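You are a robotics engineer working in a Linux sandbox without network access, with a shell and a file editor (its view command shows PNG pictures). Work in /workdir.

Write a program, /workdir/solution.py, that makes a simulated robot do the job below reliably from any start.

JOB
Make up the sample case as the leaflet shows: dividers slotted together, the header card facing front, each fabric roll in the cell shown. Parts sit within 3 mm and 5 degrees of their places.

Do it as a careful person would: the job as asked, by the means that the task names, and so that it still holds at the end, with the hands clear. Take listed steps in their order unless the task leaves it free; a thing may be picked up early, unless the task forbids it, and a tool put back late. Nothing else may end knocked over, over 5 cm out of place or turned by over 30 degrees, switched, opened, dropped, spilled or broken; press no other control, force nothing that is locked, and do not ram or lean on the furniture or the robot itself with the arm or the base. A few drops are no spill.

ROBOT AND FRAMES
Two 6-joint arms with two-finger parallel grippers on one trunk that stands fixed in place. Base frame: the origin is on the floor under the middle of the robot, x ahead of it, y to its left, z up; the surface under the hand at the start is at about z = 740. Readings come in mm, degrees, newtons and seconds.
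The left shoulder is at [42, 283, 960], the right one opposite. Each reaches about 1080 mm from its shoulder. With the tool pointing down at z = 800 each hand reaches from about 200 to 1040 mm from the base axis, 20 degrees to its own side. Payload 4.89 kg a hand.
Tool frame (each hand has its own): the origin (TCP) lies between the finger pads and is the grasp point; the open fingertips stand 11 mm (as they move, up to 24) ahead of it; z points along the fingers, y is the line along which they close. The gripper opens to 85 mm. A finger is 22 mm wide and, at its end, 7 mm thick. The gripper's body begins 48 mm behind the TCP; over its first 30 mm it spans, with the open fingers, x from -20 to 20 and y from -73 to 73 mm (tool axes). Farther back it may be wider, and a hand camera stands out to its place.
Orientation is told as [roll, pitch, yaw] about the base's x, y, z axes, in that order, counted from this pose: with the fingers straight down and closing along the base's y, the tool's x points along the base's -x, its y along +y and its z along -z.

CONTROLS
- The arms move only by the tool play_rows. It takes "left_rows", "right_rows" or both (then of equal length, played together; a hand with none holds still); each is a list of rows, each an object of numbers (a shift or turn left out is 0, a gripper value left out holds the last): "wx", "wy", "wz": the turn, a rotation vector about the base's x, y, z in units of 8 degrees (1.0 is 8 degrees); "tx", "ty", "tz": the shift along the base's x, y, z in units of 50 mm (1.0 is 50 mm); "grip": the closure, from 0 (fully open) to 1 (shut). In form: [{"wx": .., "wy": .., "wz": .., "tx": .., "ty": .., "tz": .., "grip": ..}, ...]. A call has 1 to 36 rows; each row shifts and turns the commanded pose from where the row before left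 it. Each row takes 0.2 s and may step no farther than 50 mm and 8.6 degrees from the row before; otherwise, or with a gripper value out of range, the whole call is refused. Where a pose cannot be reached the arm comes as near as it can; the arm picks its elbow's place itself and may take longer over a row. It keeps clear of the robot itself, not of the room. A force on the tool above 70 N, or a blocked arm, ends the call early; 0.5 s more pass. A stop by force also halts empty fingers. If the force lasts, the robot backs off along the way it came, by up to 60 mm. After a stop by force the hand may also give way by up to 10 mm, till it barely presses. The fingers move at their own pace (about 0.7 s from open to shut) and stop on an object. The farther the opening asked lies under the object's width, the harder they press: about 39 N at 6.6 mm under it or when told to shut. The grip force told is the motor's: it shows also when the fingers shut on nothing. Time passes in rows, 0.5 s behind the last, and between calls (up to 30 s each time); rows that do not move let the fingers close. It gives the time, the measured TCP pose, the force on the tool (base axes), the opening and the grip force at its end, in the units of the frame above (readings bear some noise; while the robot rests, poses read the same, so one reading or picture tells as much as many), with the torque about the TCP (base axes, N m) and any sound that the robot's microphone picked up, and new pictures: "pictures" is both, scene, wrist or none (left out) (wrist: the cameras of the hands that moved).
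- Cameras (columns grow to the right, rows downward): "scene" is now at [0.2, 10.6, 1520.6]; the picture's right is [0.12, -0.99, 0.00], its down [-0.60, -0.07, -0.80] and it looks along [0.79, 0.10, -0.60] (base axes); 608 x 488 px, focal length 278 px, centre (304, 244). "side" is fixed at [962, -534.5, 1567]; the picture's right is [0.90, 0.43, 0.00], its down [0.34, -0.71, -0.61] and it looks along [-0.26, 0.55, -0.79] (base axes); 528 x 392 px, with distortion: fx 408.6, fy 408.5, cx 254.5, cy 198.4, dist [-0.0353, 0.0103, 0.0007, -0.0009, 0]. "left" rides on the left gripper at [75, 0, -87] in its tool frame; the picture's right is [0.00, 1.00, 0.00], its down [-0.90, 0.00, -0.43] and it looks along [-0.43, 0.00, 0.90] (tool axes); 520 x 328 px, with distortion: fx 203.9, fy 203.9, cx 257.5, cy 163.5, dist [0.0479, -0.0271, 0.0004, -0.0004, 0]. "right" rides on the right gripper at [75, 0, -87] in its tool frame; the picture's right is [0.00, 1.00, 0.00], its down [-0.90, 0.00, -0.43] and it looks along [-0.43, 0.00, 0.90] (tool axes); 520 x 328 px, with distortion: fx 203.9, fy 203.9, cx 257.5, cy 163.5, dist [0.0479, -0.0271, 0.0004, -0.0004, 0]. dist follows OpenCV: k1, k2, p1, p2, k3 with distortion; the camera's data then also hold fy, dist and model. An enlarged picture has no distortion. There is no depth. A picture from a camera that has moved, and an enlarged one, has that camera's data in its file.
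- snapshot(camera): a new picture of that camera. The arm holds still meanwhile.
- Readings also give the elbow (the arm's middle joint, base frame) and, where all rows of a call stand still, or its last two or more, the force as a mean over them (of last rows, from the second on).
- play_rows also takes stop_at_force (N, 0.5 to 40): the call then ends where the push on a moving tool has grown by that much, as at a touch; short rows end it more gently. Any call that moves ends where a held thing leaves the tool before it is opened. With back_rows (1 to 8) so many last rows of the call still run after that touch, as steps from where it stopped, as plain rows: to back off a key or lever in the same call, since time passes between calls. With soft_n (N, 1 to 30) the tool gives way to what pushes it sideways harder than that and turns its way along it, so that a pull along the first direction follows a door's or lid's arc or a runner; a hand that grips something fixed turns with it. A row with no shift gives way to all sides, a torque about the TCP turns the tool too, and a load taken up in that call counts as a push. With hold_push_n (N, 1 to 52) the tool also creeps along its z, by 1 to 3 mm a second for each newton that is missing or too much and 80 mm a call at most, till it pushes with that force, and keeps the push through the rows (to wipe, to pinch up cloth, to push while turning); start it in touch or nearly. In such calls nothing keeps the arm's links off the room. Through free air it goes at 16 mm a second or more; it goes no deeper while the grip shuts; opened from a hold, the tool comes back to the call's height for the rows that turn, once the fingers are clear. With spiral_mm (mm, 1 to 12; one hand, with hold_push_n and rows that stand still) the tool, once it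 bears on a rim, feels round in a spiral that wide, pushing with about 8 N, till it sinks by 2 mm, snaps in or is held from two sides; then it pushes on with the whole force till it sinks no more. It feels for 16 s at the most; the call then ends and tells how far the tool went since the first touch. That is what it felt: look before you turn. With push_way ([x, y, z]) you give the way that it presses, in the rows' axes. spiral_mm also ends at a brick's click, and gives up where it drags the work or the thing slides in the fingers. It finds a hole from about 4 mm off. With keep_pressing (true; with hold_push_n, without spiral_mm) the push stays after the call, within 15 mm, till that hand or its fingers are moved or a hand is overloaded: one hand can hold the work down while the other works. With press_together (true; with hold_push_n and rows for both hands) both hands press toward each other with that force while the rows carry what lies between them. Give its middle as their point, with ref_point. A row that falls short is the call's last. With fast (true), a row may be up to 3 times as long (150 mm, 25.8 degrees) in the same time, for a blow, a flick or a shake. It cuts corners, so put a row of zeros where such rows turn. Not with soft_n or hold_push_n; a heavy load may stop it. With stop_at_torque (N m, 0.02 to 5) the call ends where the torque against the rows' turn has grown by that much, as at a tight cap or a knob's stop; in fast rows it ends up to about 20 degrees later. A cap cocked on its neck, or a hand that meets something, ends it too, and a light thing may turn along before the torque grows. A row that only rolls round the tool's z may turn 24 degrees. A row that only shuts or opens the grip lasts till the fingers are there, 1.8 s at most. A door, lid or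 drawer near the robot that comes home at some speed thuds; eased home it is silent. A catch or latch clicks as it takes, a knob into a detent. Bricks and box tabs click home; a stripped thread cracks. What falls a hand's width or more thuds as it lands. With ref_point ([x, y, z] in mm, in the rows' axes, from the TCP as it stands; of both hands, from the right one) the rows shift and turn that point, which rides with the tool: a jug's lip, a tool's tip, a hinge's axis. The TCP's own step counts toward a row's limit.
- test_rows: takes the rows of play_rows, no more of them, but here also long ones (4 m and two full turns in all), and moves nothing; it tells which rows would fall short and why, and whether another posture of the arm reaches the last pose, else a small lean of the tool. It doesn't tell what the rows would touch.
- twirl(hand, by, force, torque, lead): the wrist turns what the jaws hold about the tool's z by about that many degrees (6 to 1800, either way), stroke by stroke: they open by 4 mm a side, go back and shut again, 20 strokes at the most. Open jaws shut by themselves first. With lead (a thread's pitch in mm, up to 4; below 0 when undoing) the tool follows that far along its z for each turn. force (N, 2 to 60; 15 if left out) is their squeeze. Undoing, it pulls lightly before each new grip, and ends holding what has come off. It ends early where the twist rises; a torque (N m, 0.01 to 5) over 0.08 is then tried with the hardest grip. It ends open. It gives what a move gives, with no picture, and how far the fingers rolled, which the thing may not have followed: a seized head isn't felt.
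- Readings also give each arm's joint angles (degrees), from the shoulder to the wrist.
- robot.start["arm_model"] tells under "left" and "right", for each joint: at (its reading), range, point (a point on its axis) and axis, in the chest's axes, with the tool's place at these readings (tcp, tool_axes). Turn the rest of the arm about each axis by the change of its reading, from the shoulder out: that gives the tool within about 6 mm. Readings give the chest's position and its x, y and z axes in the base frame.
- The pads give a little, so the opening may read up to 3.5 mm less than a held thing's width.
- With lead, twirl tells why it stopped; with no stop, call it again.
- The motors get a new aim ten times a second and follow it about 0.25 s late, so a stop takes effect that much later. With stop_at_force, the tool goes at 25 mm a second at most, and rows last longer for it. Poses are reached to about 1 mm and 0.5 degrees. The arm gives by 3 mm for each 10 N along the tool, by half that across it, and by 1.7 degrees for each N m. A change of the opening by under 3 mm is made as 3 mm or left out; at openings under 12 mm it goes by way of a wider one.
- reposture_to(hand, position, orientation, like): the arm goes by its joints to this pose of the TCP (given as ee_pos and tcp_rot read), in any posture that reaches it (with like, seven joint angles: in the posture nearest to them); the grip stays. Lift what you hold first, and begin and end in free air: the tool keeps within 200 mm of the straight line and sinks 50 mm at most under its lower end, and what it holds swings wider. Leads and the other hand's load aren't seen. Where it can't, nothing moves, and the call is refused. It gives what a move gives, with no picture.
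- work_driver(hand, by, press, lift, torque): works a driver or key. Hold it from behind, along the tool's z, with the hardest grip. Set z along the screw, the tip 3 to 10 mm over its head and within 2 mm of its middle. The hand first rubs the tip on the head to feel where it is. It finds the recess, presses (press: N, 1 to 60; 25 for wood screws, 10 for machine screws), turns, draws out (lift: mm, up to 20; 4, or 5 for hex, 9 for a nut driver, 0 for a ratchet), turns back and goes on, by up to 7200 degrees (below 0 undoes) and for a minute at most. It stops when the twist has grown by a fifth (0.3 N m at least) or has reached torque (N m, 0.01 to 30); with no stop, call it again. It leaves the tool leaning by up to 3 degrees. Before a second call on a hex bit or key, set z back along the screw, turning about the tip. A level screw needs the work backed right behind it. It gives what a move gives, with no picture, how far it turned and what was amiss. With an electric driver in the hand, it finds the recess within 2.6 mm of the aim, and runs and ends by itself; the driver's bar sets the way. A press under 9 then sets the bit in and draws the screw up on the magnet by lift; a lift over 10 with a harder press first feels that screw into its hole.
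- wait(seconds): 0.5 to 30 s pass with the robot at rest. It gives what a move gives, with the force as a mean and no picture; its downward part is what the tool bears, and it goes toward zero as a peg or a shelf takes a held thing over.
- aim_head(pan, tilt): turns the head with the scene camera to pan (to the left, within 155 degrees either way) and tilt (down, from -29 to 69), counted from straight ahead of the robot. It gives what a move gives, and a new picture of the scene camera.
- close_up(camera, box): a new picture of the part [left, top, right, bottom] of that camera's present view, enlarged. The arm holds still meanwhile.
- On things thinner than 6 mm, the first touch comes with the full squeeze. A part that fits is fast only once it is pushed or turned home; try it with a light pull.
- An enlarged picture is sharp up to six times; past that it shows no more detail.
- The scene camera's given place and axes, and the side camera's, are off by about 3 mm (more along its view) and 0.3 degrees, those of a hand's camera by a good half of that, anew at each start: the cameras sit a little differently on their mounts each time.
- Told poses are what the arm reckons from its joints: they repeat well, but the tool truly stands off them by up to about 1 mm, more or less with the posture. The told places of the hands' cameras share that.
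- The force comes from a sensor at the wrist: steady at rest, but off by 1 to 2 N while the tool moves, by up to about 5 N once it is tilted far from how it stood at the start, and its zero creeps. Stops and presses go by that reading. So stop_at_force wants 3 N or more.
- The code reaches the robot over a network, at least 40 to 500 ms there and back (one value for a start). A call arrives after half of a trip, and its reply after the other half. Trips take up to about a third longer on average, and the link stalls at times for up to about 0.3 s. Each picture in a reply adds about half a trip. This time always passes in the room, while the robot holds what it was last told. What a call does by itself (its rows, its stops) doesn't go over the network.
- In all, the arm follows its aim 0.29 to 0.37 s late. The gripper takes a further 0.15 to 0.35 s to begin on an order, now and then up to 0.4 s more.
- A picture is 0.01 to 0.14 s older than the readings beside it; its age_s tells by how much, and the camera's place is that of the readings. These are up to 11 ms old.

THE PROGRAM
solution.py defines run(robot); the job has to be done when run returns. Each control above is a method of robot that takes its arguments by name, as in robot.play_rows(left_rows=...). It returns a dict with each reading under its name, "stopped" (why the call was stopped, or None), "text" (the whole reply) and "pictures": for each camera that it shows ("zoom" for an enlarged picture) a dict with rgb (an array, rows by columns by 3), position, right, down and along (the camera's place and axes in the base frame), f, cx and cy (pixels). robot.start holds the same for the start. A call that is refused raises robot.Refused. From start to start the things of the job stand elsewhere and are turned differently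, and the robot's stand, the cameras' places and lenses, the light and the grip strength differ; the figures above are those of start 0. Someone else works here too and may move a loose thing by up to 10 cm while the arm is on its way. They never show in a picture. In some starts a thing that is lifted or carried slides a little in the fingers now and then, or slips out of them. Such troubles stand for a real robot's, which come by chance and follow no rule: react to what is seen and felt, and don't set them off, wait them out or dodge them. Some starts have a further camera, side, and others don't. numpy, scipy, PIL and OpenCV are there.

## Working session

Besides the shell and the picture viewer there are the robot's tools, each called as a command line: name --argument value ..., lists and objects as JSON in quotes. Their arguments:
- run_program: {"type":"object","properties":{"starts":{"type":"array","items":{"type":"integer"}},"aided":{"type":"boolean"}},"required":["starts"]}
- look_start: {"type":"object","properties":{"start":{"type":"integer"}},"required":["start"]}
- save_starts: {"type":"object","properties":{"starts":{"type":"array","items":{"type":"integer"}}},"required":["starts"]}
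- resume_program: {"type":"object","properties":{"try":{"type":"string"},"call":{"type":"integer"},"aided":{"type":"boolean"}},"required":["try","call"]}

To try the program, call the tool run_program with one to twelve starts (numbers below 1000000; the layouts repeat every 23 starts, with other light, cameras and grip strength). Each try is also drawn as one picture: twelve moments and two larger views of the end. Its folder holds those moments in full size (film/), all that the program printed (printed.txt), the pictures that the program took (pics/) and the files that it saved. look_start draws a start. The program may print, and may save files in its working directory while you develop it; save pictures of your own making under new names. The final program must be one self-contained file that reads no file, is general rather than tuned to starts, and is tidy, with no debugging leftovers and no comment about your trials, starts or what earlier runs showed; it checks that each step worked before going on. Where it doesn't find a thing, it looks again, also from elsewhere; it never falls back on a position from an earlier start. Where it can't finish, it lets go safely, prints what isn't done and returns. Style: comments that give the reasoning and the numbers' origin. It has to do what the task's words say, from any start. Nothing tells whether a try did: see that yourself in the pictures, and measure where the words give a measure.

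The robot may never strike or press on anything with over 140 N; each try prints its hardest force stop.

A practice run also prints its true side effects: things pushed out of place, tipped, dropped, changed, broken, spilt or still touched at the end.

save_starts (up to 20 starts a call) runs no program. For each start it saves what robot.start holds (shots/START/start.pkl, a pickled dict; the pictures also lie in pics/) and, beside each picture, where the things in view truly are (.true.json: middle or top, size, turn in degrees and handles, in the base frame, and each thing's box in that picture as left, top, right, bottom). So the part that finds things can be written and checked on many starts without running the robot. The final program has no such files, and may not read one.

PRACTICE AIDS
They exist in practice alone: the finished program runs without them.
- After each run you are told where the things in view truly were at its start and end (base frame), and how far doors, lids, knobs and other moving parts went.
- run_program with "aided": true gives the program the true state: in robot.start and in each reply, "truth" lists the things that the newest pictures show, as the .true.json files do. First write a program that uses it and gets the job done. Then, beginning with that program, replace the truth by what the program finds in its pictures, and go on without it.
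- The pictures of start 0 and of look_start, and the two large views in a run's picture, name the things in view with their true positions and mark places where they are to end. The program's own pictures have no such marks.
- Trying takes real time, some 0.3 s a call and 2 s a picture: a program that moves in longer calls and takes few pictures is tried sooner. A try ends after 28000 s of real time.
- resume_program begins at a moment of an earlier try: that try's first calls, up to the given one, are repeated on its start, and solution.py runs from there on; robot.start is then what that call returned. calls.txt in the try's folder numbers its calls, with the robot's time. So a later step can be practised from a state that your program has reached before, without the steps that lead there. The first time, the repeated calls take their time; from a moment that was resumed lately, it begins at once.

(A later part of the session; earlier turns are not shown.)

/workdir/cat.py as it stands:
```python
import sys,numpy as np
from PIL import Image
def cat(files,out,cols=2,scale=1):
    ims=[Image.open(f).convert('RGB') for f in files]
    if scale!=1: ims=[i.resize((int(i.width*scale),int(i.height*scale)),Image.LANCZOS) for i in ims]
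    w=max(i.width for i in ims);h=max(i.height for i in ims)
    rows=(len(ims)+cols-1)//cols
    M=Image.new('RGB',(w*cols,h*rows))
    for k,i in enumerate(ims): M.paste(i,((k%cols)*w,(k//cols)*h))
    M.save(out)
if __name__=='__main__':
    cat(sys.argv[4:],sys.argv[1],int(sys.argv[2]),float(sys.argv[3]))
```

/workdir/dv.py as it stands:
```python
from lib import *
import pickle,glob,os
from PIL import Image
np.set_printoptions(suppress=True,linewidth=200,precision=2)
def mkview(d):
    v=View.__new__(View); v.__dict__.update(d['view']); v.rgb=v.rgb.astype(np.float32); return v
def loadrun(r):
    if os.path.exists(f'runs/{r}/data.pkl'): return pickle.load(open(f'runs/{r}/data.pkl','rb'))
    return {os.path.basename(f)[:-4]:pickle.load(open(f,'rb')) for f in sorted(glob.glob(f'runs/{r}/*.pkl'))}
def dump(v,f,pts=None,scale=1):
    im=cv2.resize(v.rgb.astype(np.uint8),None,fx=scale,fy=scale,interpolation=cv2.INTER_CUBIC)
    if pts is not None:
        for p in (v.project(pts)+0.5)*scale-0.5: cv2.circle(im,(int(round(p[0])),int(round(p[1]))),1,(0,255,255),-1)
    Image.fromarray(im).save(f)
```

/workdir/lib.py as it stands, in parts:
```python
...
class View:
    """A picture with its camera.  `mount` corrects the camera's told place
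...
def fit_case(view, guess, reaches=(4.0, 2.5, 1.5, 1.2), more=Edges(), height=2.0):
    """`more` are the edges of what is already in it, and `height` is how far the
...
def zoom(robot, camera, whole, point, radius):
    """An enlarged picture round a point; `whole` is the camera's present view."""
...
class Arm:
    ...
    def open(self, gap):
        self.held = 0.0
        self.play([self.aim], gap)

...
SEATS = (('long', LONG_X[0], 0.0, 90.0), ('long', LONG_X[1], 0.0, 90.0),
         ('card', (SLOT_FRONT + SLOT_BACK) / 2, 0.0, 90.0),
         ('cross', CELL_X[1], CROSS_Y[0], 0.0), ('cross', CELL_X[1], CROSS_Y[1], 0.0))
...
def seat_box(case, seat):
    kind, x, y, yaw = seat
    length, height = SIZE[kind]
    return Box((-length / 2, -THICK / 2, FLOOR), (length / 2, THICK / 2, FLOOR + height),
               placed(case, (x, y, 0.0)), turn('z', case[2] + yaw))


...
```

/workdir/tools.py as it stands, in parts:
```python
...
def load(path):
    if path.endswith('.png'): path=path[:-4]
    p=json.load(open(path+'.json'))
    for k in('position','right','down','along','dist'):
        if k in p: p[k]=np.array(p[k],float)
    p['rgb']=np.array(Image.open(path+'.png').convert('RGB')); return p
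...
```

run_program --starts '[52,53,54,55,56,57,58,59,60,61]'

```text
start 52: the program ran to its end; ended at 518 s after 306 calls; force stops 0; side effects: none; picture: runs/011_start52/film.png
truly, at the start (base frame, mm): sample case middle [818.0, -58.0, 769.0], turned 85.0 degrees; long divider middle [744.0, 189.0, 768.0], turned -114.0 degrees; cross divider middle [816.0, 156.0, 768.0], turned -114.0 degrees; long divider middle [780.0, 172.0, 768.0], turned -114.0 degrees; cross divider middle [853.0, 139.0, 768.0], turned -114.0 degrees; header card middle [887.0, 124.0, 810.0], turned -114.0 degrees; fabric roll middle [839.0, -283.0, 775.0], turned -87.0 degrees; fabric roll middle [1022.0, -294.0, 775.0], turned -35.0 degrees; fabric roll middle [756.0, -199.0, 775.0], turned -71.0 degrees; fabric roll middle [921.0, -198.0, 775.0], turned -83.0 degrees; fabric roll middle [746.0, -340.0, 775.0], turned -140.0 degrees; fabric roll middle [938.0, -311.0, 775.0], turned 13.0 degrees; fabric roll middle [672.0, -196.0, 775.0], turned -61.0 degrees; fabric roll middle [839.0, -353.0, 775.0], turned -72.0 degrees; fabric roll middle [823.0, -207.0, 775.0], turned -107.0 degrees; slotted block middle [816.0, 156.0, 750.0], turned -114.0 degrees
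truly, at the end (base frame, mm): sample case middle [745.0, -58.0, 769.0], turned -64.0 degrees; long divider middle [762.0, -50.0, 767.0], turned -64.0 degrees; cross divider middle [752.0, -83.0, 767.0], turned -154.0 degrees; long divider middle [720.0, -71.0, 767.0], turned -64.0 degrees; cross divider middle [730.0, -37.0, 767.0], turned -154.0 degrees; header card middle [814.0, -24.0, 809.0], turned -64.0 degrees; fabric roll middle [760.0, 6.0, 782.0], turned -33.0 degrees; fabric roll middle [782.0, -41.0, 782.0], turned 23.0 degrees; fabric roll middle [806.0, -86.0, 782.0], turned -23.0 degrees; fabric roll middle [718.0, -15.0, 782.0], turned -33.0 degrees; fabric roll middle [741.0, -60.0, 782.0], turned -81.0 degrees; fabric roll middle [763.0, -107.0, 782.0], turned 72.0 degrees; fabric roll middle [676.0, -35.0, 782.0], turned -14.0 degrees; fabric roll middle [698.0, -81.0, 782.0], turned -5.0 degrees; fabric roll middle [721.0, -127.0, 782.0], turned -56.0 degrees
done
DROP right [ 822.8 -265.4  970.6    0.1  -28.    13.5] t: 231.9 left_ee_pos: [430.6, 478.5, 1059.3] left_tcp_rot: [0.0, 0.2, 0.2] left_ft_force: [0.2,
TROUBLE fit_roll (0,) the right hand lost what it held
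DROP right [ 747.6 -197.5  971.2   -0.5  -27.9   41.5] t: 448.0 left_ee_pos: [430.6, 478.4, 1059.3] left_tcp_rot: [0.0, 0.2, 0.2] left_ft_force: [0.0,
TROUBLE fit_roll (7,) the right hand lost what it held

start 53: the program ran to its end; ended at 126 s after 72 calls; force stops 0; side effects: sc long0 is still touched; picture: runs/011_start53/film.png
truly, at the start (base frame, mm): sample case middle [853.0, -20.0, 769.0], turned -90.0 degrees; long divider middle [827.0, 200.0, 768.0], turned -92.0 degrees; cross divider middle [907.0, 197.0, 768.0], turned -92.0 degrees; long divider middle [867.0, 198.0, 768.0], turned -92.0 degrees; cross divider middle [947.0, 196.0, 768.0], turned -92.0 degrees; header card middle [984.0, 195.0, 810.0], turned -92.0 degrees; fabric roll middle [856.0, -271.0, 775.0], turned -111.0 degrees; fabric roll middle [984.0, -352.0, 775.0], turned -11.0 degrees; fabric roll middle [704.0, -183.0, 775.0], turned -88.0 degrees; fabric roll middle [930.0, -172.0, 775.0], turned -90.0 degrees; fabric roll middle [733.0, -370.0, 775.0], turned -111.0 degrees; fabric roll middle [987.0, -253.0, 775.0], turned 9.0 degrees; fabric roll middle [677.0, -250.0, 775.0], turned -83.0 degrees; fabric roll middle [867.0, -377.0, 775.0], turned -118.0 degrees; fabric roll middle [766.0, -211.0, 775.0], turned -90.0 degrees
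truly, at the end (base frame, mm): sample case middle [829.0, -21.0, 769.0], turned -84.0 degrees; long divider middle [848.0, -30.0, 829.0], turned -84.0 degrees; cross divider middle [879.0, 199.0, 768.0], turned -90.0 degrees; long divider middle [839.0, 199.0, 768.0], turned -90.0 degrees; cross divider middle [919.0, 198.0, 768.0], turned -90.0 degrees; header card middle [953.0, 199.0, 810.0], turned -90.0 degrees; fabric roll middle [856.0, -271.0, 775.0], turned -111.0 degrees; fabric roll middle [984.0, -352.0, 775.0], turned -11.0 degrees; fabric roll middle [704.0, -183.0, 775.0], turned -88.0 degrees; fabric roll middle [930.0, -172.0, 775.0], turned -90.0 degrees; fabric roll middle [733.0, -370.0, 775.0], turned -111.0 degrees; fabric roll middle [987.0, -253.0, 775.0], turned 9.0 degrees; fabric roll middle [677.0, -250.0, 775.0], turned -83.0 degrees; fabric roll middle [867.0, -377.0, 775.0], turned -118.0 degrees; fabric roll middle [766.0, -211.0, 775.0], turned -90.0 degrees; slotted block middle [879.0, 199.0, 750.0], turned -90.0 degrees
not done: the long part does not go in
TROUBLE fit_part (('long', 18.5, 0.0, 90.0), 0) the long part does not go in

start 54: the program ran to its end; ended at 132 s after 70 calls; force stops 0; side effects: sc long0 is still touched; picture: runs/011_start54/film.png
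truly, at the start (base frame, mm): sample case middle [888.0, -57.0, 769.0], turned -92.0 degrees; long divider middle [669.0, 155.0, 768.0], turned -94.0 degrees; cross divider middle [748.0, 150.0, 768.0], turned -94.0 degrees; long divider middle [708.0, 153.0, 768.0], turned -94.0 degrees; cross divider middle [788.0, 147.0, 768.0], turned -94.0 degrees; header card middle [825.0, 144.0, 810.0], turned -94.0 degrees; fabric roll middle [862.0, -279.0, 775.0], turned 156.0 degrees; fabric roll middle [1041.0, -343.0, 775.0], turned -92.0 degrees; fabric roll middle [705.0, -190.0, 775.0], turned -95.0 degrees; fabric roll middle [913.0, -213.0, 775.0], turned -87.0 degrees; fabric roll middle [716.0, -360.0, 775.0], turned -118.0 degrees; fabric roll middle [976.0, -186.0, 775.0], turned -71.0 degrees; fabric roll middle [715.0, -250.0, 775.0], turned -100.0 degrees; fabric roll middle [832.0, -367.0, 775.0], turned -61.0 degrees; fabric roll middle [817.0, -205.0, 775.0], turned -94.0 degrees; slotted block middle [748.0, 150.0, 750.0], turned -94.0 degrees
truly, at the end (base frame, mm): sample case middle [809.0, -49.0, 769.0], turned -86.0 degrees; long divider middle [828.0, -59.0, 829.0], turned -85.0 degrees; cross divider middle [751.0, 150.0, 768.0], turned -93.0 degrees; long divider middle [710.0, 152.0, 768.0], turned -93.0 degrees; cross divider middle [790.0, 148.0, 768.0], turned -93.0 degrees; header card middle [825.0, 146.0, 810.0], turned -93.0 degrees; fabric roll middle [862.0, -279.0, 775.0], turned 156.0 degrees; fabric roll middle [1041.0, -343.0, 775.0], turned -92.0 degrees; fabric roll middle [705.0, -190.0, 775.0], turned -95.0 degrees; fabric roll middle [913.0, -213.0, 775.0], turned -87.0 degrees; fabric roll middle [716.0, -360.0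, 775.0], turned -118.0 degrees; fabric roll middle [976.0, -186.0, 775.0], turned -71.0 degrees; fabric roll middle [715.0, -250.0, 775.0], turned -100.0 degrees; fabric roll middle [832.0, -367.0, 775.0], turned -61.0 degrees; fabric roll middle [817.0, -205.0, 775.0], turned -94.0 degrees; slotted block middle [750.0, 150.0, 750.0], turned -93.0 degrees
not done: the long part does not go in
TROUBLE fit_part (('long', 18.5, 0.0, 90.0), 0) the long part does not go in

start 55: the program ran to its end; ended at 347 s after 171 calls; force stops 0; side effects: none; picture: runs/011_start55/film.png
truly, at the start (base frame, mm): sample case middle [832.0, 8.0, 769.0], turned -103.0 degrees; long divider middle [754.0, 269.0, 768.0], turned -121.0 degrees; cross divider middle [822.0, 227.0, 768.0], turned -121.0 degrees; long divider middle [788.0, 248.0, 768.0], turned -121.0 degrees; cross divider middle [857.0, 207.0, 768.0], turned -121.0 degrees; header card middle [888.0, 187.0, 810.0], turned -121.0 degrees; fabric roll middle [865.0, -239.0, 775.0], turned -81.0 degrees; fabric roll middle [937.0, -320.0, 775.0], turned -94.0 degrees; fabric roll middle [747.0, -152.0, 775.0], turned -90.0 degrees; fabric roll middle [914.0, -164.0, 775.0], turned -87.0 degrees; fabric roll middle [663.0, -238.0, 775.0], turned -105.0 degrees; fabric roll middle [931.0, -235.0, 775.0], turned -81.0 degrees; fabric roll middle [688.0, -110.0, 775.0], turned 10.0 degrees; fabric roll middle [751.0, -305.0, 775.0], turned -141.0 degrees; fabric roll middle [842.0, -144.0, 775.0], turned -82.0 degrees; slotted block middle [822.0, 227.0, 750.0], turned -121.0 degrees
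truly, at the end (base frame, mm): sample case middle [824.0, -9.0, 769.0], turned -86.0 degrees; long divider middle [842.0, -8.0, 767.0], turned -86.0 degrees; cross divider middle [821.0, -35.0, 767.0], turned -176.0 degrees; long divider middle [796.0, -11.0, 767.0], turned -86.0 degrees; cross divider middle [817.0, 16.0, 767.0], turned -176.0 degrees; header card middle [900.0, -3.0, 809.0], turned -86.0 degrees; fabric roll middle [865.0, -239.0, 775.0], turned -81.0 degrees; fabric roll middle [937.0, -320.0, 775.0], turned -94.0 degrees; fabric roll middle [747.0, -152.0, 775.0], turned -90.0 degrees; fabric roll middle [914.0, -164.0, 775.0], turned -87.0 degrees; fabric roll middle [663.0, -238.0, 775.0], turned -105.0 degrees; fabric roll middle [931.0, -235.0, 775.0], turned -81.0 degrees; fabric roll middle [688.0, -110.0, 775.0], turned 10.0 degrees; fabric roll middle [751.0, -305.0, 775.0], turned -141.0 degrees; fabric roll middle [842.0, -144.0, 775.0], turned -82.0 degrees
not done: the case moved while it was looked at
TROUBLE calibrate (<<run_path>.Arm object at 0x7f9e04fe8690>,) the case moved while it was looked at
TROUBLE calibrate (<<run_path>.Arm object at 0x7f9e04fe8690>,) the case moved while it was looked at
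TROUBLE calibrate (<<run_path>.Arm object at 0x7f9e04fe8690>,) the case moved while it was looked at
TROUBLE calibrate (<<run_path>.Arm object at 0x7f9e04fe8690>,) the case moved while it was looked at

start 56: the program ran to its end; ended at 430 s after 278 calls; force stops 0; side effects: none; picture: runs/011_start56/film.png
truly, at the start (base frame, mm): sample case middle [821.0, 20.0, 769.0], turned -91.0 degrees; long divider middle [726.0, 236.0, 768.0], turned -89.0 degrees; cross divider middle [806.0, 237.0, 768.0], turned -89.0 degrees; long divider middle [766.0, 237.0, 768.0], turned -89.0 degrees; cross divider middle [846.0, 238.0, 768.0], turned -89.0 degrees; header card middle [884.0, 238.0, 810.0], turned -89.0 degrees; fabric roll middle [857.0, -221.0, 775.0], turned -87.0 degrees; fabric roll middle [932.0, -278.0, 775.0], turned -90.0 degrees; fabric roll middle [667.0, -62.0, 775.0], turned -14.0 degrees; fabric roll middle [985.0, -107.0, 775.0], turned 49.0 degrees; fabric roll middle [693.0, -209.0, 775.0], turned -116.0 degrees; fabric roll middle [1014.0, -178.0, 775.0], turned -121.0 degrees; fabric roll middle [734.0, -114.0, 775.0], turned 111.0 degrees; fabric roll middle [841.0, -332.0, 775.0], turned -108.0 degrees; fabric roll middle [818.0, -139.0, 775.0], turned -66.0 degrees; slotted block middle [806.0, 237.0, 750.0], turned -89.0 degrees
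truly, at the end (base frame, mm): sample case middle [821.0, 20.0, 769.0], turned -91.0 degrees; long divider middle [840.0, 19.0, 767.0], turned -91.0 degrees; cross divider middle [816.0, -6.0, 767.0], turned 179.0 degrees; long divider middle [793.0, 20.0, 767.0], turned -91.0 degrees; cross divider middle [817.0, 45.0, 767.0], turned 179.0 degrees; header card middle [898.0, 19.0, 809.0], turned -91.0 degrees; fabric roll middle [863.0, 69.0, 782.0], turned -62.0 degrees; fabric roll middle [862.0, 19.0, 782.0], turned -60.0 degrees; fabric roll middle [862.0, -33.0, 782.0], turned -6.0 degrees; fabric roll middle [817.0, 70.0, 782.0], turned 70.0 degrees; fabric roll middle [816.0, 20.0, 782.0], turned -96.0 degrees; fabric roll middle [815.0, -31.0, 782.0], turned -96.0 degrees; fabric roll middle [770.0, 72.0, 782.0], turned 126.0 degrees; fabric roll middle [769.0, 20.0, 782.0], turned -76.0 degrees; fabric roll middle [768.0, -31.0, 782.0], turned -46.0 degrees
done

start 57: the program ran to its end; ended at 428 s after 291 calls; force stops 0; side effects: none; picture: runs/011_start57/film.png
truly, at the start (base frame, mm): sample case middle [768.0, 19.0, 769.0], turned -97.0 degrees; long divider middle [588.0, 241.0, 768.0], turned -87.0 degrees; cross divider middle [668.0, 245.0, 768.0], turned -87.0 degrees; long divider middle [628.0, 243.0, 768.0], turned -87.0 degrees; cross divider middle [708.0, 247.0, 768.0], turned -87.0 degrees; header card middle [745.0, 249.0, 810.0], turned -87.0 degrees; fabric roll middle [747.0, -197.0, 775.0], turned 164.0 degrees; fabric roll middle [865.0, -306.0, 775.0], turned -117.0 degrees; fabric roll middle [609.0, -120.0, 775.0], turned -109.0 degrees; fabric roll middle [838.0, -138.0, 775.0], turned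 -88.0 degrees; fabric roll middle [593.0, -285.0, 775.0], turned -100.0 degrees; fabric roll middle [828.0, -208.0, 775.0], turned -94.0 degrees; fabric roll middle [588.0, -207.0, 775.0], turned -102.0 degrees; fabric roll middle [672.0, -300.0, 775.0], turned -99.0 degrees; fabric roll middle [766.0, -127.0, 775.0], turned 31.0 degrees; slotted block middle [668.0, 245.0, 750.0], turned -87.0 degrees
truly, at the end (base frame, mm): sample case middle [768.0, 19.0, 769.0], turned -97.0 degrees; long divider middle [786.0, 16.0, 767.0], turned -98.0 degrees; cross divider middle [760.0, -6.0, 767.0], turned 173.0 degrees; long divider middle [740.0, 22.0, 767.0], turned -97.0 degrees; cross divider middle [766.0, 44.0, 767.0], turned 172.0 degrees; header card middle [844.0, 9.0, 809.0], turned -97.0 degrees; fabric roll middle [815.0, 63.0, 782.0], turned 178.0 degrees; fabric roll middle [808.0, 13.0, 782.0], turned -93.0 degrees; fabric roll middle [802.0, -38.0, 782.0], turned -105.0 degrees; fabric roll middle [768.0, 70.0, 782.0], turned -75.0 degrees; fabric roll middle [762.0, 19.0, 782.0], turned -82.0 degrees; fabric roll middle [755.0, -31.0, 782.0], turned -77.0 degrees; fabric roll middle [722.0, 75.0, 782.0], turned -92.0 degrees; fabric roll middle [716.0, 25.0, 782.0], turned -77.0 degrees; fabric roll middle [709.0, -26.0, 782.0], turned 41.0 degrees
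done

start 58: the program ran to its end; ended at 76 s after 33 calls; force stops 0; side effects: sc long0 is still touched; picture: runs/011_start58/film.png
truly, at the start (base frame, mm): sample case middle [855.0, -25.0, 769.0], turned -95.0 degrees; long divider middle [793.0, 187.0, 768.0], turned -103.0 degrees; cross divider middle [871.0, 170.0, 768.0], turned -103.0 degrees; long divider middle [832.0, 178.0, 768.0], turned -103.0 degrees; cross divider middle [910.0, 161.0, 768.0], turned -103.0 degrees; header card middle [946.0, 153.0, 810.0], turned -103.0 degrees; fabric roll middle [867.0, -258.0, 775.0], turned 93.0 degrees; fabric roll middle [1004.0, -248.0, 775.0], turned -118.0 degrees; fabric roll middle [777.0, -179.0, 775.0], turned -110.0 degrees; fabric roll middle [931.0, -165.0, 775.0], turned -91.0 degrees; fabric roll middle [721.0, -308.0, 775.0], turned -72.0 degrees; fabric roll middle [936.0, -265.0, 775.0], turned -79.0 degrees; fabric roll middle [702.0, -213.0, 775.0], turned 128.0 degrees; fabric roll middle [964.0, -355.0, 775.0], turned -57.0 degrees; fabric roll middle [850.0, -158.0, 775.0], turned -95.0 degrees; slotted block middle [871.0, 170.0, 750.0], turned -103.0 degrees
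truly, at the end (base frame, mm): sample case middle [762.0, 2.0, 769.0], turned -93.0 degrees; long divider middle [777.0, -16.0, 834.0], turned -100.0 degrees; cross divider middle [830.0, 176.0, 768.0], turned -110.0 degrees; long divider middle [792.0, 188.0, 768.0], turned -109.0 degrees; cross divider middle [868.0, 163.0, 768.0], turned -110.0 degrees; header card middle [900.0, 151.0, 810.0], turned -109.0 degrees; fabric roll middle [867.0, -258.0, 775.0], turned 93.0 degrees; fabric roll middle [1004.0, -248.0, 775.0], turned -118.0 degrees; fabric roll middle [777.0, -179.0, 775.0], turned -110.0 degrees; fabric roll middle [931.0, -165.0, 775.0], turned -91.0 degrees; fabric roll middle [721.0, -308.0, 775.0], turned -72.0 degrees; fabric roll middle [936.0, -265.0, 775.0], turned -79.0 degrees; fabric roll middle [702.0, -213.0, 775.0], turned 128.0 degrees; fabric roll middle [964.0, -355.0, 775.0], turned -57.0 degrees; fabric roll middle [850.0, -158.0, 775.0], turned -95.0 degrees; slotted block middle [829.0, 175.0, 750.0], turned -109.0 degrees
not done: the held long part does not show
TROUBLE place_case () the case is not where it was
TROUBLE fit_part (('long', 18.5, 0.0, 90.0), 0) the held long part does not show

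start 59: the program ran to its end; ended at 502 s after 290 calls; force stops 0; side effects: none; picture: runs/011_start59/film.png
truly, at the start (base frame, mm): sample case middle [823.0, 11.0, 769.0], turned -84.0 degrees; long divider middle [748.0, 224.0, 768.0], turned -105.0 degrees; cross divider middle [825.0, 203.0, 768.0], turned -105.0 degrees; long divider middle [787.0, 213.0, 768.0], turned -105.0 degrees; cross divider middle [864.0, 192.0, 768.0], turned -105.0 degrees; header card middle [900.0, 183.0, 810.0], turned -105.0 degrees; fabric roll middle [865.0, -230.0, 775.0], turned -86.0 degrees; fabric roll middle [1041.0, -216.0, 775.0], turned -111.0 degrees; fabric roll middle [772.0, -146.0, 775.0], turned -173.0 degrees; fabric roll middle [973.0, -70.0, 775.0], turned 12.0 degrees; fabric roll middle [750.0, -330.0, 775.0], turned 3.0 degrees; fabric roll middle [927.0, -236.0, 775.0], turned -76.0 degrees; fabric roll middle [706.0, -141.0, 775.0], turned -125.0 degrees; fabric roll middle [839.0, -330.0, 775.0], turned -128.0 degrees; fabric roll middle [927.0, -152.0, 775.0], turned -66.0 degrees; slotted block middle [825.0, 203.0, 750.0], turned -105.0 degrees
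truly, at the end (base frame, mm): sample case middle [823.0, 11.0, 769.0], turned -84.0 degrees; long divider middle [842.0, 13.0, 767.0], turned -84.0 degrees; cross divider middle [821.0, -15.0, 767.0], turned -174.0 degrees; long divider middle [795.0, 8.0, 767.0], turned -84.0 degrees; cross divider middle [815.0, 36.0, 767.0], turned -174.0 degrees; header card middle [899.0, 19.0, 809.0], turned -84.0 degrees; fabric roll middle [860.0, 66.0, 782.0], turned -53.0 degrees; fabric roll middle [864.0, 15.0, 782.0], turned -76.0 degrees; fabric roll middle [869.0, -36.0, 782.0], turned -148.0 degrees; fabric roll middle [813.0, 61.0, 782.0], turned -2.0 degrees; fabric roll middle [817.0, 10.0, 782.0], turned 41.0 degrees; fabric roll middle [821.0, -41.0, 782.0], turned -43.0 degrees; fabric roll middle [766.0, 56.0, 782.0], turned -104.0 degrees; fabric roll middle [770.0, 6.0, 782.0], turned -89.0 degrees; fabric roll middle [776.0, -45.0, 782.0], turned -37.0 degrees
done
DROP right [1029.5 -217.5  955.9   -0.1  -27.7   12.3] t: 254.0 left_ee_pos: [430.7, 480.2, 1059.6] left_tcp_rot: [0.0, 0.0, 0.1] left_ft_force: [0.1,
TROUBLE fit_roll (1,) the right hand lost what it held

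start 60: the program ran to its end; ended at 169 s after 111 calls; force stops 0; side effects: sc header is still touched; picture: runs/011_start60/film.png
truly, at the start (base frame, mm): sample case middle [874.0, 62.0, 769.0], turned -108.0 degrees; long divider middle [808.0, 276.0, 768.0], turned -97.0 degrees; cross divider middle [887.0, 266.0, 768.0], turned -97.0 degrees; long divider middle [848.0, 271.0, 768.0], turned -97.0 degrees; cross divider middle [927.0, 260.0, 768.0], turned -97.0 degrees; header card middle [964.0, 256.0, 810.0], turned -97.0 degrees; fabric roll middle [859.0, -169.0, 775.0], turned -128.0 degrees; fabric roll middle [826.0, -314.0, 775.0], turned 25.0 degrees; fabric roll middle [722.0, -16.0, 775.0], turned -125.0 degrees; fabric roll middle [974.0, -87.0, 775.0], turned -95.0 degrees; fabric roll middle [672.0, -144.0, 775.0], turned -76.0 degrees; fabric roll middle [950.0, -190.0, 775.0], turned -123.0 degrees; fabric roll middle [773.0, -175.0, 775.0], turned -90.0 degrees; fabric roll middle [748.0, -267.0, 775.0], turned -79.0 degrees; fabric roll middle [790.0, -90.0, 775.0], turned -106.0 degrees
truly, at the end (base frame, mm): sample case middle [849.0, 54.0, 769.0], turned -85.0 degrees; long divider middle [867.0, 56.0, 767.0], turned -85.0 degrees; cross divider middle [868.0, 268.0, 768.0], turned -97.0 degrees; long divider middle [820.0, 52.0, 767.0], turned -85.0 degrees; cross divider middle [908.0, 263.0, 768.0], turned -97.0 degrees; header card middle [926.0, 59.0, 865.0], turned -84.0 degrees; fabric roll middle [859.0, -169.0, 775.0], turned -128.0 degrees; fabric roll middle [826.0, -314.0, 775.0], turned 25.0 degrees; fabric roll middle [722.0, -16.0, 775.0], turned -125.0 degrees; fabric roll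 middle [974.0, -87.0, 775.0], turned -95.0 degrees; fabric roll middle [672.0, -144.0, 775.0], turned -76.0 degrees; fabric roll middle [950.0, -190.0, 775.0], turned -123.0 degrees; fabric roll middle [773.0, -175.0, 775.0], turned -90.0 degrees; fabric roll middle [748.0, -267.0, 775.0], turned -79.0 degrees; fabric roll middle [790.0, -90.0, 775.0], turned -106.0 degrees; leaflet middle [1114.0, 137.0, 873.0], turned -90.0 degrees
not done: the card part does not go in
TROUBLE fit_part (('card', 77.0, 0.0, 90.0), 4) the card part does not go in

start 61: the program ran to its end; ended at 92 s after 55 calls; force stops 0; side effects: sc long0 is still touched; picture: runs/011_start61/film.png
truly, at the start (base frame, mm): sample case middle [795.0, 113.0, 769.0], turned -92.0 degrees; long divider middle [716.0, 313.0, 768.0], turned -87.0 degrees; cross divider middle [796.0, 317.0, 768.0], turned -87.0 degrees; long divider middle [756.0, 315.0, 768.0], turned -87.0 degrees; cross divider middle [836.0, 319.0, 768.0], turned -87.0 degrees; header card middle [873.0, 320.0, 810.0], turned -87.0 degrees; fabric roll middle [766.0, -127.0, 775.0], turned -61.0 degrees; fabric roll middle [857.0, -193.0, 775.0], turned -101.0 degrees; fabric roll middle [674.0, -53.0, 775.0], turned -106.0 degrees; fabric roll middle [837.0, -20.0, 775.0], turned -158.0 degrees; fabric roll middle [584.0, -73.0, 775.0], turned -111.0 degrees; fabric roll middle [834.0, -83.0, 775.0], turned 4.0 degrees; fabric roll middle [557.0, 4.0, 775.0], turned -92.0 degrees; fabric roll middle [652.0, -178.0, 775.0], turned -62.0 degrees; fabric roll middle [757.0, -15.0, 775.0], turned -97.0 degrees; slotted block middle [796.0, 317.0, 750.0], turned -87.0 degrees
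truly, at the end (base frame, mm): sample case middle [795.0, 113.0, 769.0], turned -92.0 degrees; long divider middle [813.0, 104.0, 825.0], turned -91.0 degrees; cross divider middle [797.0, 317.0, 768.0], turned -86.0 degrees; long divider middle [757.0, 315.0, 768.0], turned -86.0 degrees; cross divider middle [837.0, 320.0, 768.0], turned -86.0 degrees; header card middle [871.0, 322.0, 810.0], turned -86.0 degrees; fabric roll middle [766.0, -127.0, 775.0], turned -61.0 degrees; fabric roll middle [857.0, -193.0, 775.0], turned -101.0 degrees; fabric roll middle [674.0, -53.0, 775.0], turned -106.0 degrees; fabric roll middle [837.0, -20.0, 775.0], turned -158.0 degrees; fabric roll middle [584.0, -73.0, 775.0], turned -111.0 degrees; fabric roll middle [834.0, -83.0, 775.0], turned 4.0 degrees; fabric roll middle [557.0, 4.0, 775.0], turned -92.0 degrees; fabric roll middle [652.0, -178.0, 775.0], turned -62.0 degrees; fabric roll middle [757.0, -15.0, 775.0], turned -97.0 degrees; slotted block middle [797.0, 317.0, 750.0], turned -86.0 degrees
not done: the long part does not go in
TROUBLE fit_part (('long', 18.5, 0.0, 90.0), 0) the long part does not go in
```

```bash
cd /workdir && for s in 53 54 61 58; do echo "== $s"; grep -v "^spots" runs/011_start$s/log.txt | cut -c1-150 | awk '!/low hover/ || n++<1' | head -16; done; echo == 60; tail -n 15 runs/011_start60/log.txt | cut -c1-150; echo == 55; grep mount runs/011_start55/log.txt
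```

```text
== 53
leaflet [1047.09 -149.     -8.  ] 0.79 edge 611.5 case [850.92 -25.44   0.18  -4.98] 0.99 1.0
block [900.92 191.13  -1.93] 0.85 0.82
first [853.4  -20.02   0.54  -0.57] [2.48 5.42 0.  ] 0.99
route (-79.5, 0.0, 90.0) [853.4  -20.02   0.54] [829.4  -20.02   6.54] 4 90.0
see_case [852.23 -20.52   0.53   0.56] [-1.17 -0.51 -0.01] support 1.0 290
dragged None [2.4 0.9 0.7] 11.2
after drag [828.33 -20.87   6.14   0.63] [-1.06 -0.85 -0.41] 1.0
mount left [-4.07  0.08 -0.29  0.01 -0.87  1.4 ] [829.34 -20.64   7.78   0.  ] 1.0
block [908.24 199.41  -0.05] [4.84 2.85 1.88] 0.96 1.0 there True
see_case [829.35 -21.77   7.78   0.21] [ 0.01 -1.13 -0.  ] support 0.99 239
held long [ 6.4  -0.75  0.  ] 1.29
low hover [ 0.19  0.41 -0.27  0.    0.2   0.01]
long inserted [ 0.49  1.21 17.83 -0.3   0.4  -0.09] [-0.5 -0.4  1.6]
long inserted [-0.01  2.41 17.63  0.1   0.1  -0.09] [-0.1  0.3  1.8]
long inserted [ 0.59 -1.49 18.33  0.1   0.2  -0.09] [-0.3  0.6  1.4]
long inserted [-0.11  2.71 17.33  0.2   0.   -0.09] [-0.4  0.   1.6]
== 54
leaflet [1075.66  -55.49    4.  ] 0.9 edge 612.0 case [882.84 -57.05  -2.03   3.59] 0.97 1.0
block [748.35 150.81  -4.4 ] 0.83 0.93
first [889.43 -58.99  -1.6   -1.29] [ 6.6  -1.94  0.  ] 1.0
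route (-79.5, 0.0, 90.0) [889.43 -58.99  -1.6 ] [809.43 -50.99   4.4 ] 11 90.0
see_case [890.47 -56.46  -1.6   -0.88] [1.04 2.53 0.01] support 1.0 290
dragged None [ 2.2 -0.4  0.3] 11.2
after drag [811.   -49.01   4.05  -0.91] [ 1.57  1.98 -0.34] 1.0
mount left [-0.55 -0.65 -1.59  0.11 -0.58  1.42] [809.92 -50.01   5.59   0.  ] 0.99
block [749.86 151.45  -2.41] [-5.09  2.57  1.99] 0.71 1.0 there True
see_case [809.56 -50.77   5.63   0.11] [-0.35 -0.76  0.04] support 0.98 238
held long [ 5.9  -1.15  0.  ] 1.07
low hover [ 0.41 -0.46  0.32  0.   -0.1   0.04]
long inserted [ 1.01  0.24 18.62 -0.2   0.2   0.04] [-0.3  1.8  1.1]
long inserted [-0.09  1.64 18.52  0.    0.1   0.04] [-0.8  1.1  1.5]
long inserted [-0.09 -0.96 18.82  0.    0.2   0.04] [-0.2  0.9  1.5]
long inserted [ 0.41  1.74 18.42  0.    0.1   0.04] [-0.7  0.8  1.3]
== 61
leaflet [948.75  22.5  -12.  ] 0.9 edge 511.0 case [792.25 116.17  -1.4   -5.64] 0.97 1.0
block [786.89 318.2    2.81] 0.89 0.99
first [794.66 110.6   -1.45  -0.37] [ 2.41 -5.57  0.  ] 0.99
mount left [-1.1  -0.41 -0.42  0.16 -0.82  1.62] [795.47 112.4    0.31   0.  ] 0.95
block [797.06 318.88   4.53] [7.76 6.25 1.72] 0.7 1.0 there True
see_case [795.42 111.88   0.35   0.04] [-0.05 -0.51  0.03] support 0.96 234
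held long [ 5.7  -0.44  0.  ] 1.2
low hover [-0.02  0.31 -0.7   0.1  -0.2   0.16]
long inserted [ 0.48  1.31 35.   -0.1   0.7   0.16] [-0.5  1.9  7.8]
long inserted [ 0.38  2.01 33.8   0.    0.7   0.06] [-1.1  0.9  7.4]
long inserted [ 0.58 -1.39 33.7  -0.3   0.7  -0.14] [-1.3  1.4  7.7]
long inserted [ 0.18  2.51 33.5  -0.2   0.7  -0.04] [-1.1 -1.4  6.3]
long inserted [ 0.28 -2.89 33.6  -0.4   0.8  -0.04] [0.  1.5 8.3]
TROUBLE fit_part (('long', 18.5, 0.0, 90.0), 0) the long part does not go in
== 58
leaflet [1054.66   67.51    4.  ] 0.93 edge 613.0 case [852.93 -24.48  -4.68  -2.3 ] 0.98 1.0
block [865.44 169.98 -12.52] 0.9 0.86
first [856.61 -24.18  -4.96  -4.83] [3.68 0.3  0.  ] 1.0
route (-79.5, 0.0, 90.0) [856.61 -24.18  -4.96] [816.61 -32.18   7.04] 6 90.0
see_case [857.2  -24.93  -4.91   1.41] [ 0.59 -0.76  0.05] support 0.19 55
TROUBLE place_case () the case is not where it was
leaflet [1057.66   67.51    4.  ] 0.92 edge 617.0 case [764.27   3.2   -3.01  -3.17] 0.97 1.0
block [869.12 170.24 -12.52] 0.91 0.9
mount left [ 8.86  1.22 -4.48  0.07  2.85 -5.9 ] [761.46   2.68  -9.84   0.  ] 0.99
block [866.74 160.59 -19.49] [-2.38 -9.66 -6.97] 0.89 1.0 there True
see_case [762.1    4.13  -9.79   0.24] [0.64 1.45 0.05] support 1.0 241
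TROUBLE fit_part (('long', 18.5, 0.0, 90.0), 0) the held long part does not show
== 60
seated long [-0.23 -0.07] 1.0 48 [0.16 0.27]
block [866.69 269.1   -7.46] [-0.81 -0.09 -0.28] 0.68 1.0 there True
see_case [847.2   55.46   5.51   0.05] [-1.41  0.7   0.17] support 0.96 285
held card [0.5  0.33 0.  ] -0.0
low hover [-0.24 -0.24 -1.33  0.   -0.3   0.08]
card inserted [ 1.28 -0.63 37.47 -0.2  -0.6  -0.02] [-1.3 -3.  11.9]
low hover [ 0.26  0.96 -0.83  0.4  -0.4   0.28]
card inserted [ 1.28  0.27 37.37  0.1  -0.6   0.08] [-0.3 -3.6 12.3]
low hover [ 0.76 -0.84 -0.73 -0.2   0.2   0.08]
card inserted [ 1.78 -1.93 37.27 -0.3  -0.5  -0.12] [-1.2 -3.3 12.7]
low hover [ 0.06  2.66 -0.73 -0.1   0.2   0.08]
card inserted [ 1.18  1.97 37.87 -0.3  -0.1  -0.12] [-0.8 -3.5 12.7]
low hover [ 0.16 -3.04 -0.73  0.    0.2   0.08]
card inserted [ 2.18 -1.73 37.97 -0.2   1.   -0.02] [-2.   2.6 11.9]
TROUBLE fit_part (('card', 77.0, 0.0, 90.0), 4) the card part does not go in
== 55
mount left [ 0.96  0.12  1.39  0.07 -0.04 -0.04] [824.09  -8.45   3.92   0.  ] 1.0
mount right [ 0.84 -1.63  0.78 -0.04  0.01  0.01] [827.62 -11.54   3.84   0.  ] 0.39
mount right [ 1.09 -1.53  0.91 -0.06  0.05  0.02] [827.32 -11.77   3.78   0.  ] 0.37
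mount right [ 0.9  -1.33  0.66 -0.09  0.06  0.07] [827.42 -11.52   3.84   0.  ] 0.38
mount right [ 1.09 -1.82  0.71 -0.01  0.07  0.03] [827.5  -11.68   3.81   0.  ] 0.37
```

```bash
cd /workdir && head -n 22 runs/011_start60/log.txt | cut -c1-130; ls runs/011_start60/film runs/011_start60/pics | head -50; tail -n 12 runs/011_start60/calls.txt | cut -c1-200
```

```text
leaflet [1031.  133.    0.] 0.91 edge 623.0 case [879.02  58.17 -18.21   1.34] 0.89 1.0
block [894.07 263.05  -7.26] 0.9 0.78
spots [0.95, 0.95, 0.94, 0.92, 0.91, 0.9, 0.9, 0.89, 0.86, 0.62, 0.61, 0.59]
first [872.02  62.08 -18.31  -1.39] [-7.    3.91  0.  ] 0.98
route (-79.5, 0.0, 90.0) [872.02  62.08 -18.31] [848.02  54.08   5.69] 5 90.0
see_case [873.39  61.46 -18.31  -1.42] [ 1.37 -0.63  0.  ] support 0.95 277
dragged None [-0.2  0.6 -0.3] 10.8
after drag [848.9   54.07   5.37  -0.84] [ 0.88 -0.01 -0.32] 1.0
mount left [ 0.9   0.87 -0.59  0.07  0.07  0.09] [848.05  54.89   5.46   0.  ] 0.99
block [887.01 266.16  -7.4 ] [-0.05 -0.81 -0.14] 0.98 1.0 there True
see_case [848.25  54.99   5.46   0.39] [0.21 0.11 0.  ] support 0.99 236
held long [ 1.3  -0.38  0.  ] 0.07
low hover [-0.21  0.47 -1.15 -0.1  -0.1   0.01]
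long inserted [ 0.19  0.27 -0.95 -0.1   0.    0.01] [-0.3 -0.1  2.1]
see_case [848.09  54.75   5.39   0.06] [-0.16 -0.24 -0.07] support 1.0 301
seated long [-0.06  0.11] 1.0 46 [0.16 0.29]
block [867.5  269.19  -7.18] [0.33 0.46 0.22] 0.73 1.0 there True
see_case [848.08  54.89   5.42   0.18] [-0.01  0.13  0.03] support 0.99 284
held long [0.5  0.06 0.  ] 0.06
low hover [ 0.18  0.2  -0.34  0.1   0.1  -0.05]
long inserted [ 0.18 -0.2  -1.54  0.1   0.   -0.05] [-0.1 -0.9  0.5]
see_case [848.61  54.75   5.34   0.22] [ 0.53 -0.13 -0.08] support 1.0 357
runs/011_start60/film:
00_0s.png
01_6s.png
02_32s.png
03_50s.png
04_64s.png
05_74s.png
06_93s.png
07_105s.png
08_117s.png
09_131s.png
10_156s.png
11_169s.png

runs/011_start60/pics:
000_left.json
000_left.png
000_right.json
000_right.png
000_scene.json
000_scene.png
000_side.json
000_side.png
004_scene.json
004_scene.png
005_zoom.json
005_zoom.png
006_zoom.json
006_zoom.png
007_zoom.json
007_zoom.png
010_zoom.json
010_zoom.png
013_zoom.json
013_zoom.png
021_zoom.json
021_zoom.png
024_zoom.json
024_zoom.png
026_zoom.json
026_zoom.png
029_zoom.json
029_zoom.png
031_zoom.json
031_zoom.png
034_zoom.json
034_zoom.png
042_zoom.json
042_zoom.png
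043_zoom.json
100 154.1 s play_rows
101 155.6 s play_rows
102 156.5 s play_rows
103 157.3 s play_rows
104 158.7 s play_rows
105 160.9 s play_rows
106 162.0 s play_rows
107 162.9 s play_rows
108 164.4 s play_rows
109 165.7 s play_rows
110 168.0 s play_rows
111 169.1 s play_rows
```

```bash
cd /workdir && ls runs/011_start60/pics/*.png | tail -3; python3 cat.py v/a.png 2 1.3 $(ls runs/011_start60/pics/*.png | tail -2) runs/011_start60/film/10_156s.png runs/011_start60/film/11_169s.png
```

```text
runs/011_start60/pics/081_zoom.png
runs/011_start60/pics/088_zoom.png
runs/011_start60/pics/089_zoom.png
```

View /workdir/v/a.png

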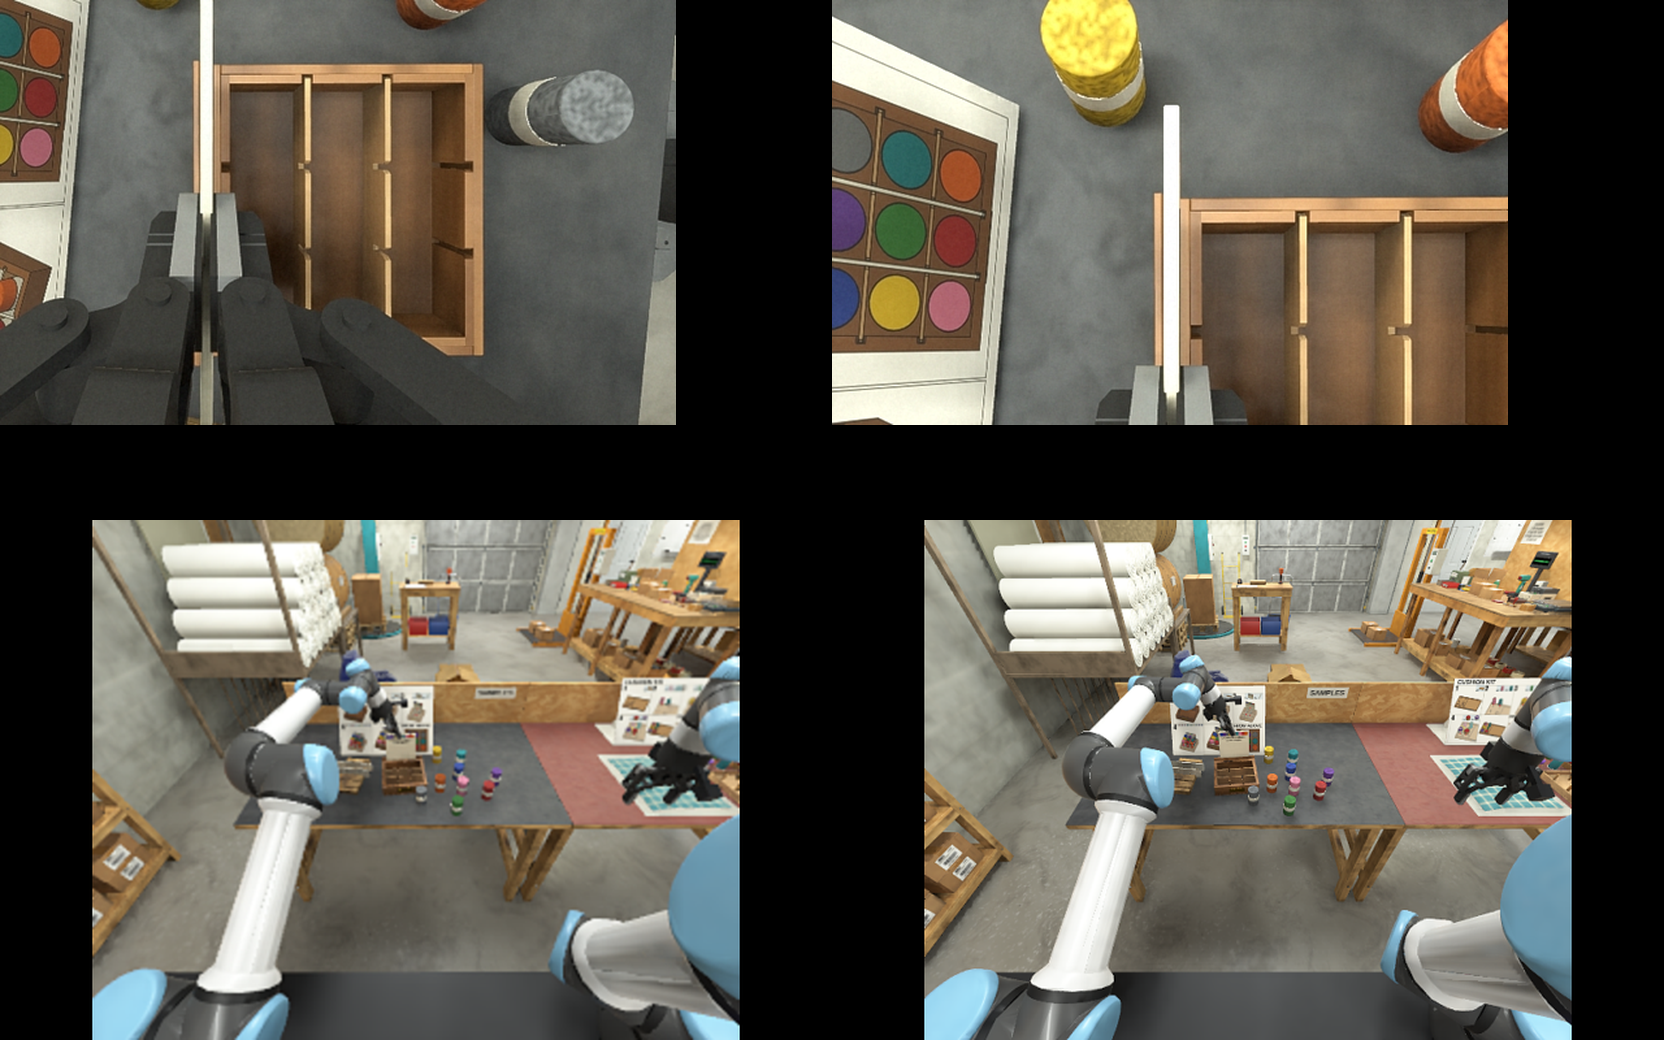

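```bash
cd /workdir && fs=$(ls runs/011_start55/pics/*zoom.png | tail -5 | head -4); echo $fs; python3 cat.py v/a.png 2 1 $fs
```

```text
runs/011_start55/pics/198_zoom.png runs/011_start55/pics/200_zoom.png runs/011_start55/pics/202_zoom.png runs/011_start55/pics/204_zoom.png
```

View /workdir/v/a.png

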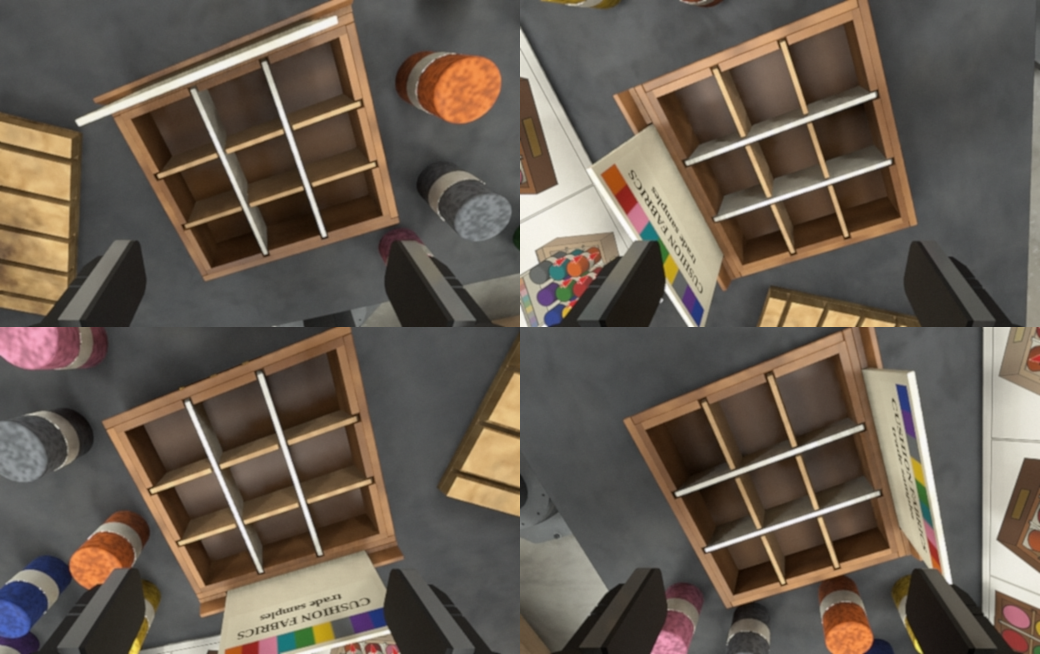

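```bash
cd /workdir && cat runs/011_start55/pics/198_zoom.json | head -c 600; cat >> dv.py <<'E'
import json
def loadpic(f):
    d=json.load(open(f.replace('.png','.json'))); d['rgb']=np.array(Image.open(f).convert('RGB')); return d
E
cat > t_cal.py <<'E'
from dv import *
fs=sorted(glob.glob('runs/011_start55/pics/*zoom.png'))[-5:-1]
case=np.array([824.,-9,3.9])
bl=[seat_box(case,s) for s in SEATS]
views=[View(loadpic(f),blockers=bl) for f in fs]
for v in views:
    f=fit_case(v,case,(8,5,3,2,1.2)); print(v.eye,f.value,f.support,f.good.sum())
E
python3 t_cal.py
```

```text
{"position": [911.2, -34.9, 1024.2], "right": [-0.2839, -0.9588, 0.001], "down": [-0.8648, 0.2566, 0.4316], "along": [-0.4142, 0.1217, -0.9021], "f": 336.5, "cx": 262.3, "cy": 194.3, "age_s": 0.047}[ 911.2  -34.9 1024.2] [826.5  -10.65   3.8    1.61] 0.9966666666666667 299
[ 798.7  -95.7 1024.2] [822.38 -10.99   3.84   1.54] 0.8976897689768977 272
[ 737.3   16.3 1024.7] [821.91  -6.72   3.8    1.43] 0.8858131487889274 256
[ 850.    77.5 1024.5] [825.88  -6.62   3.82   1.22] 0.9961685823754789 260
```

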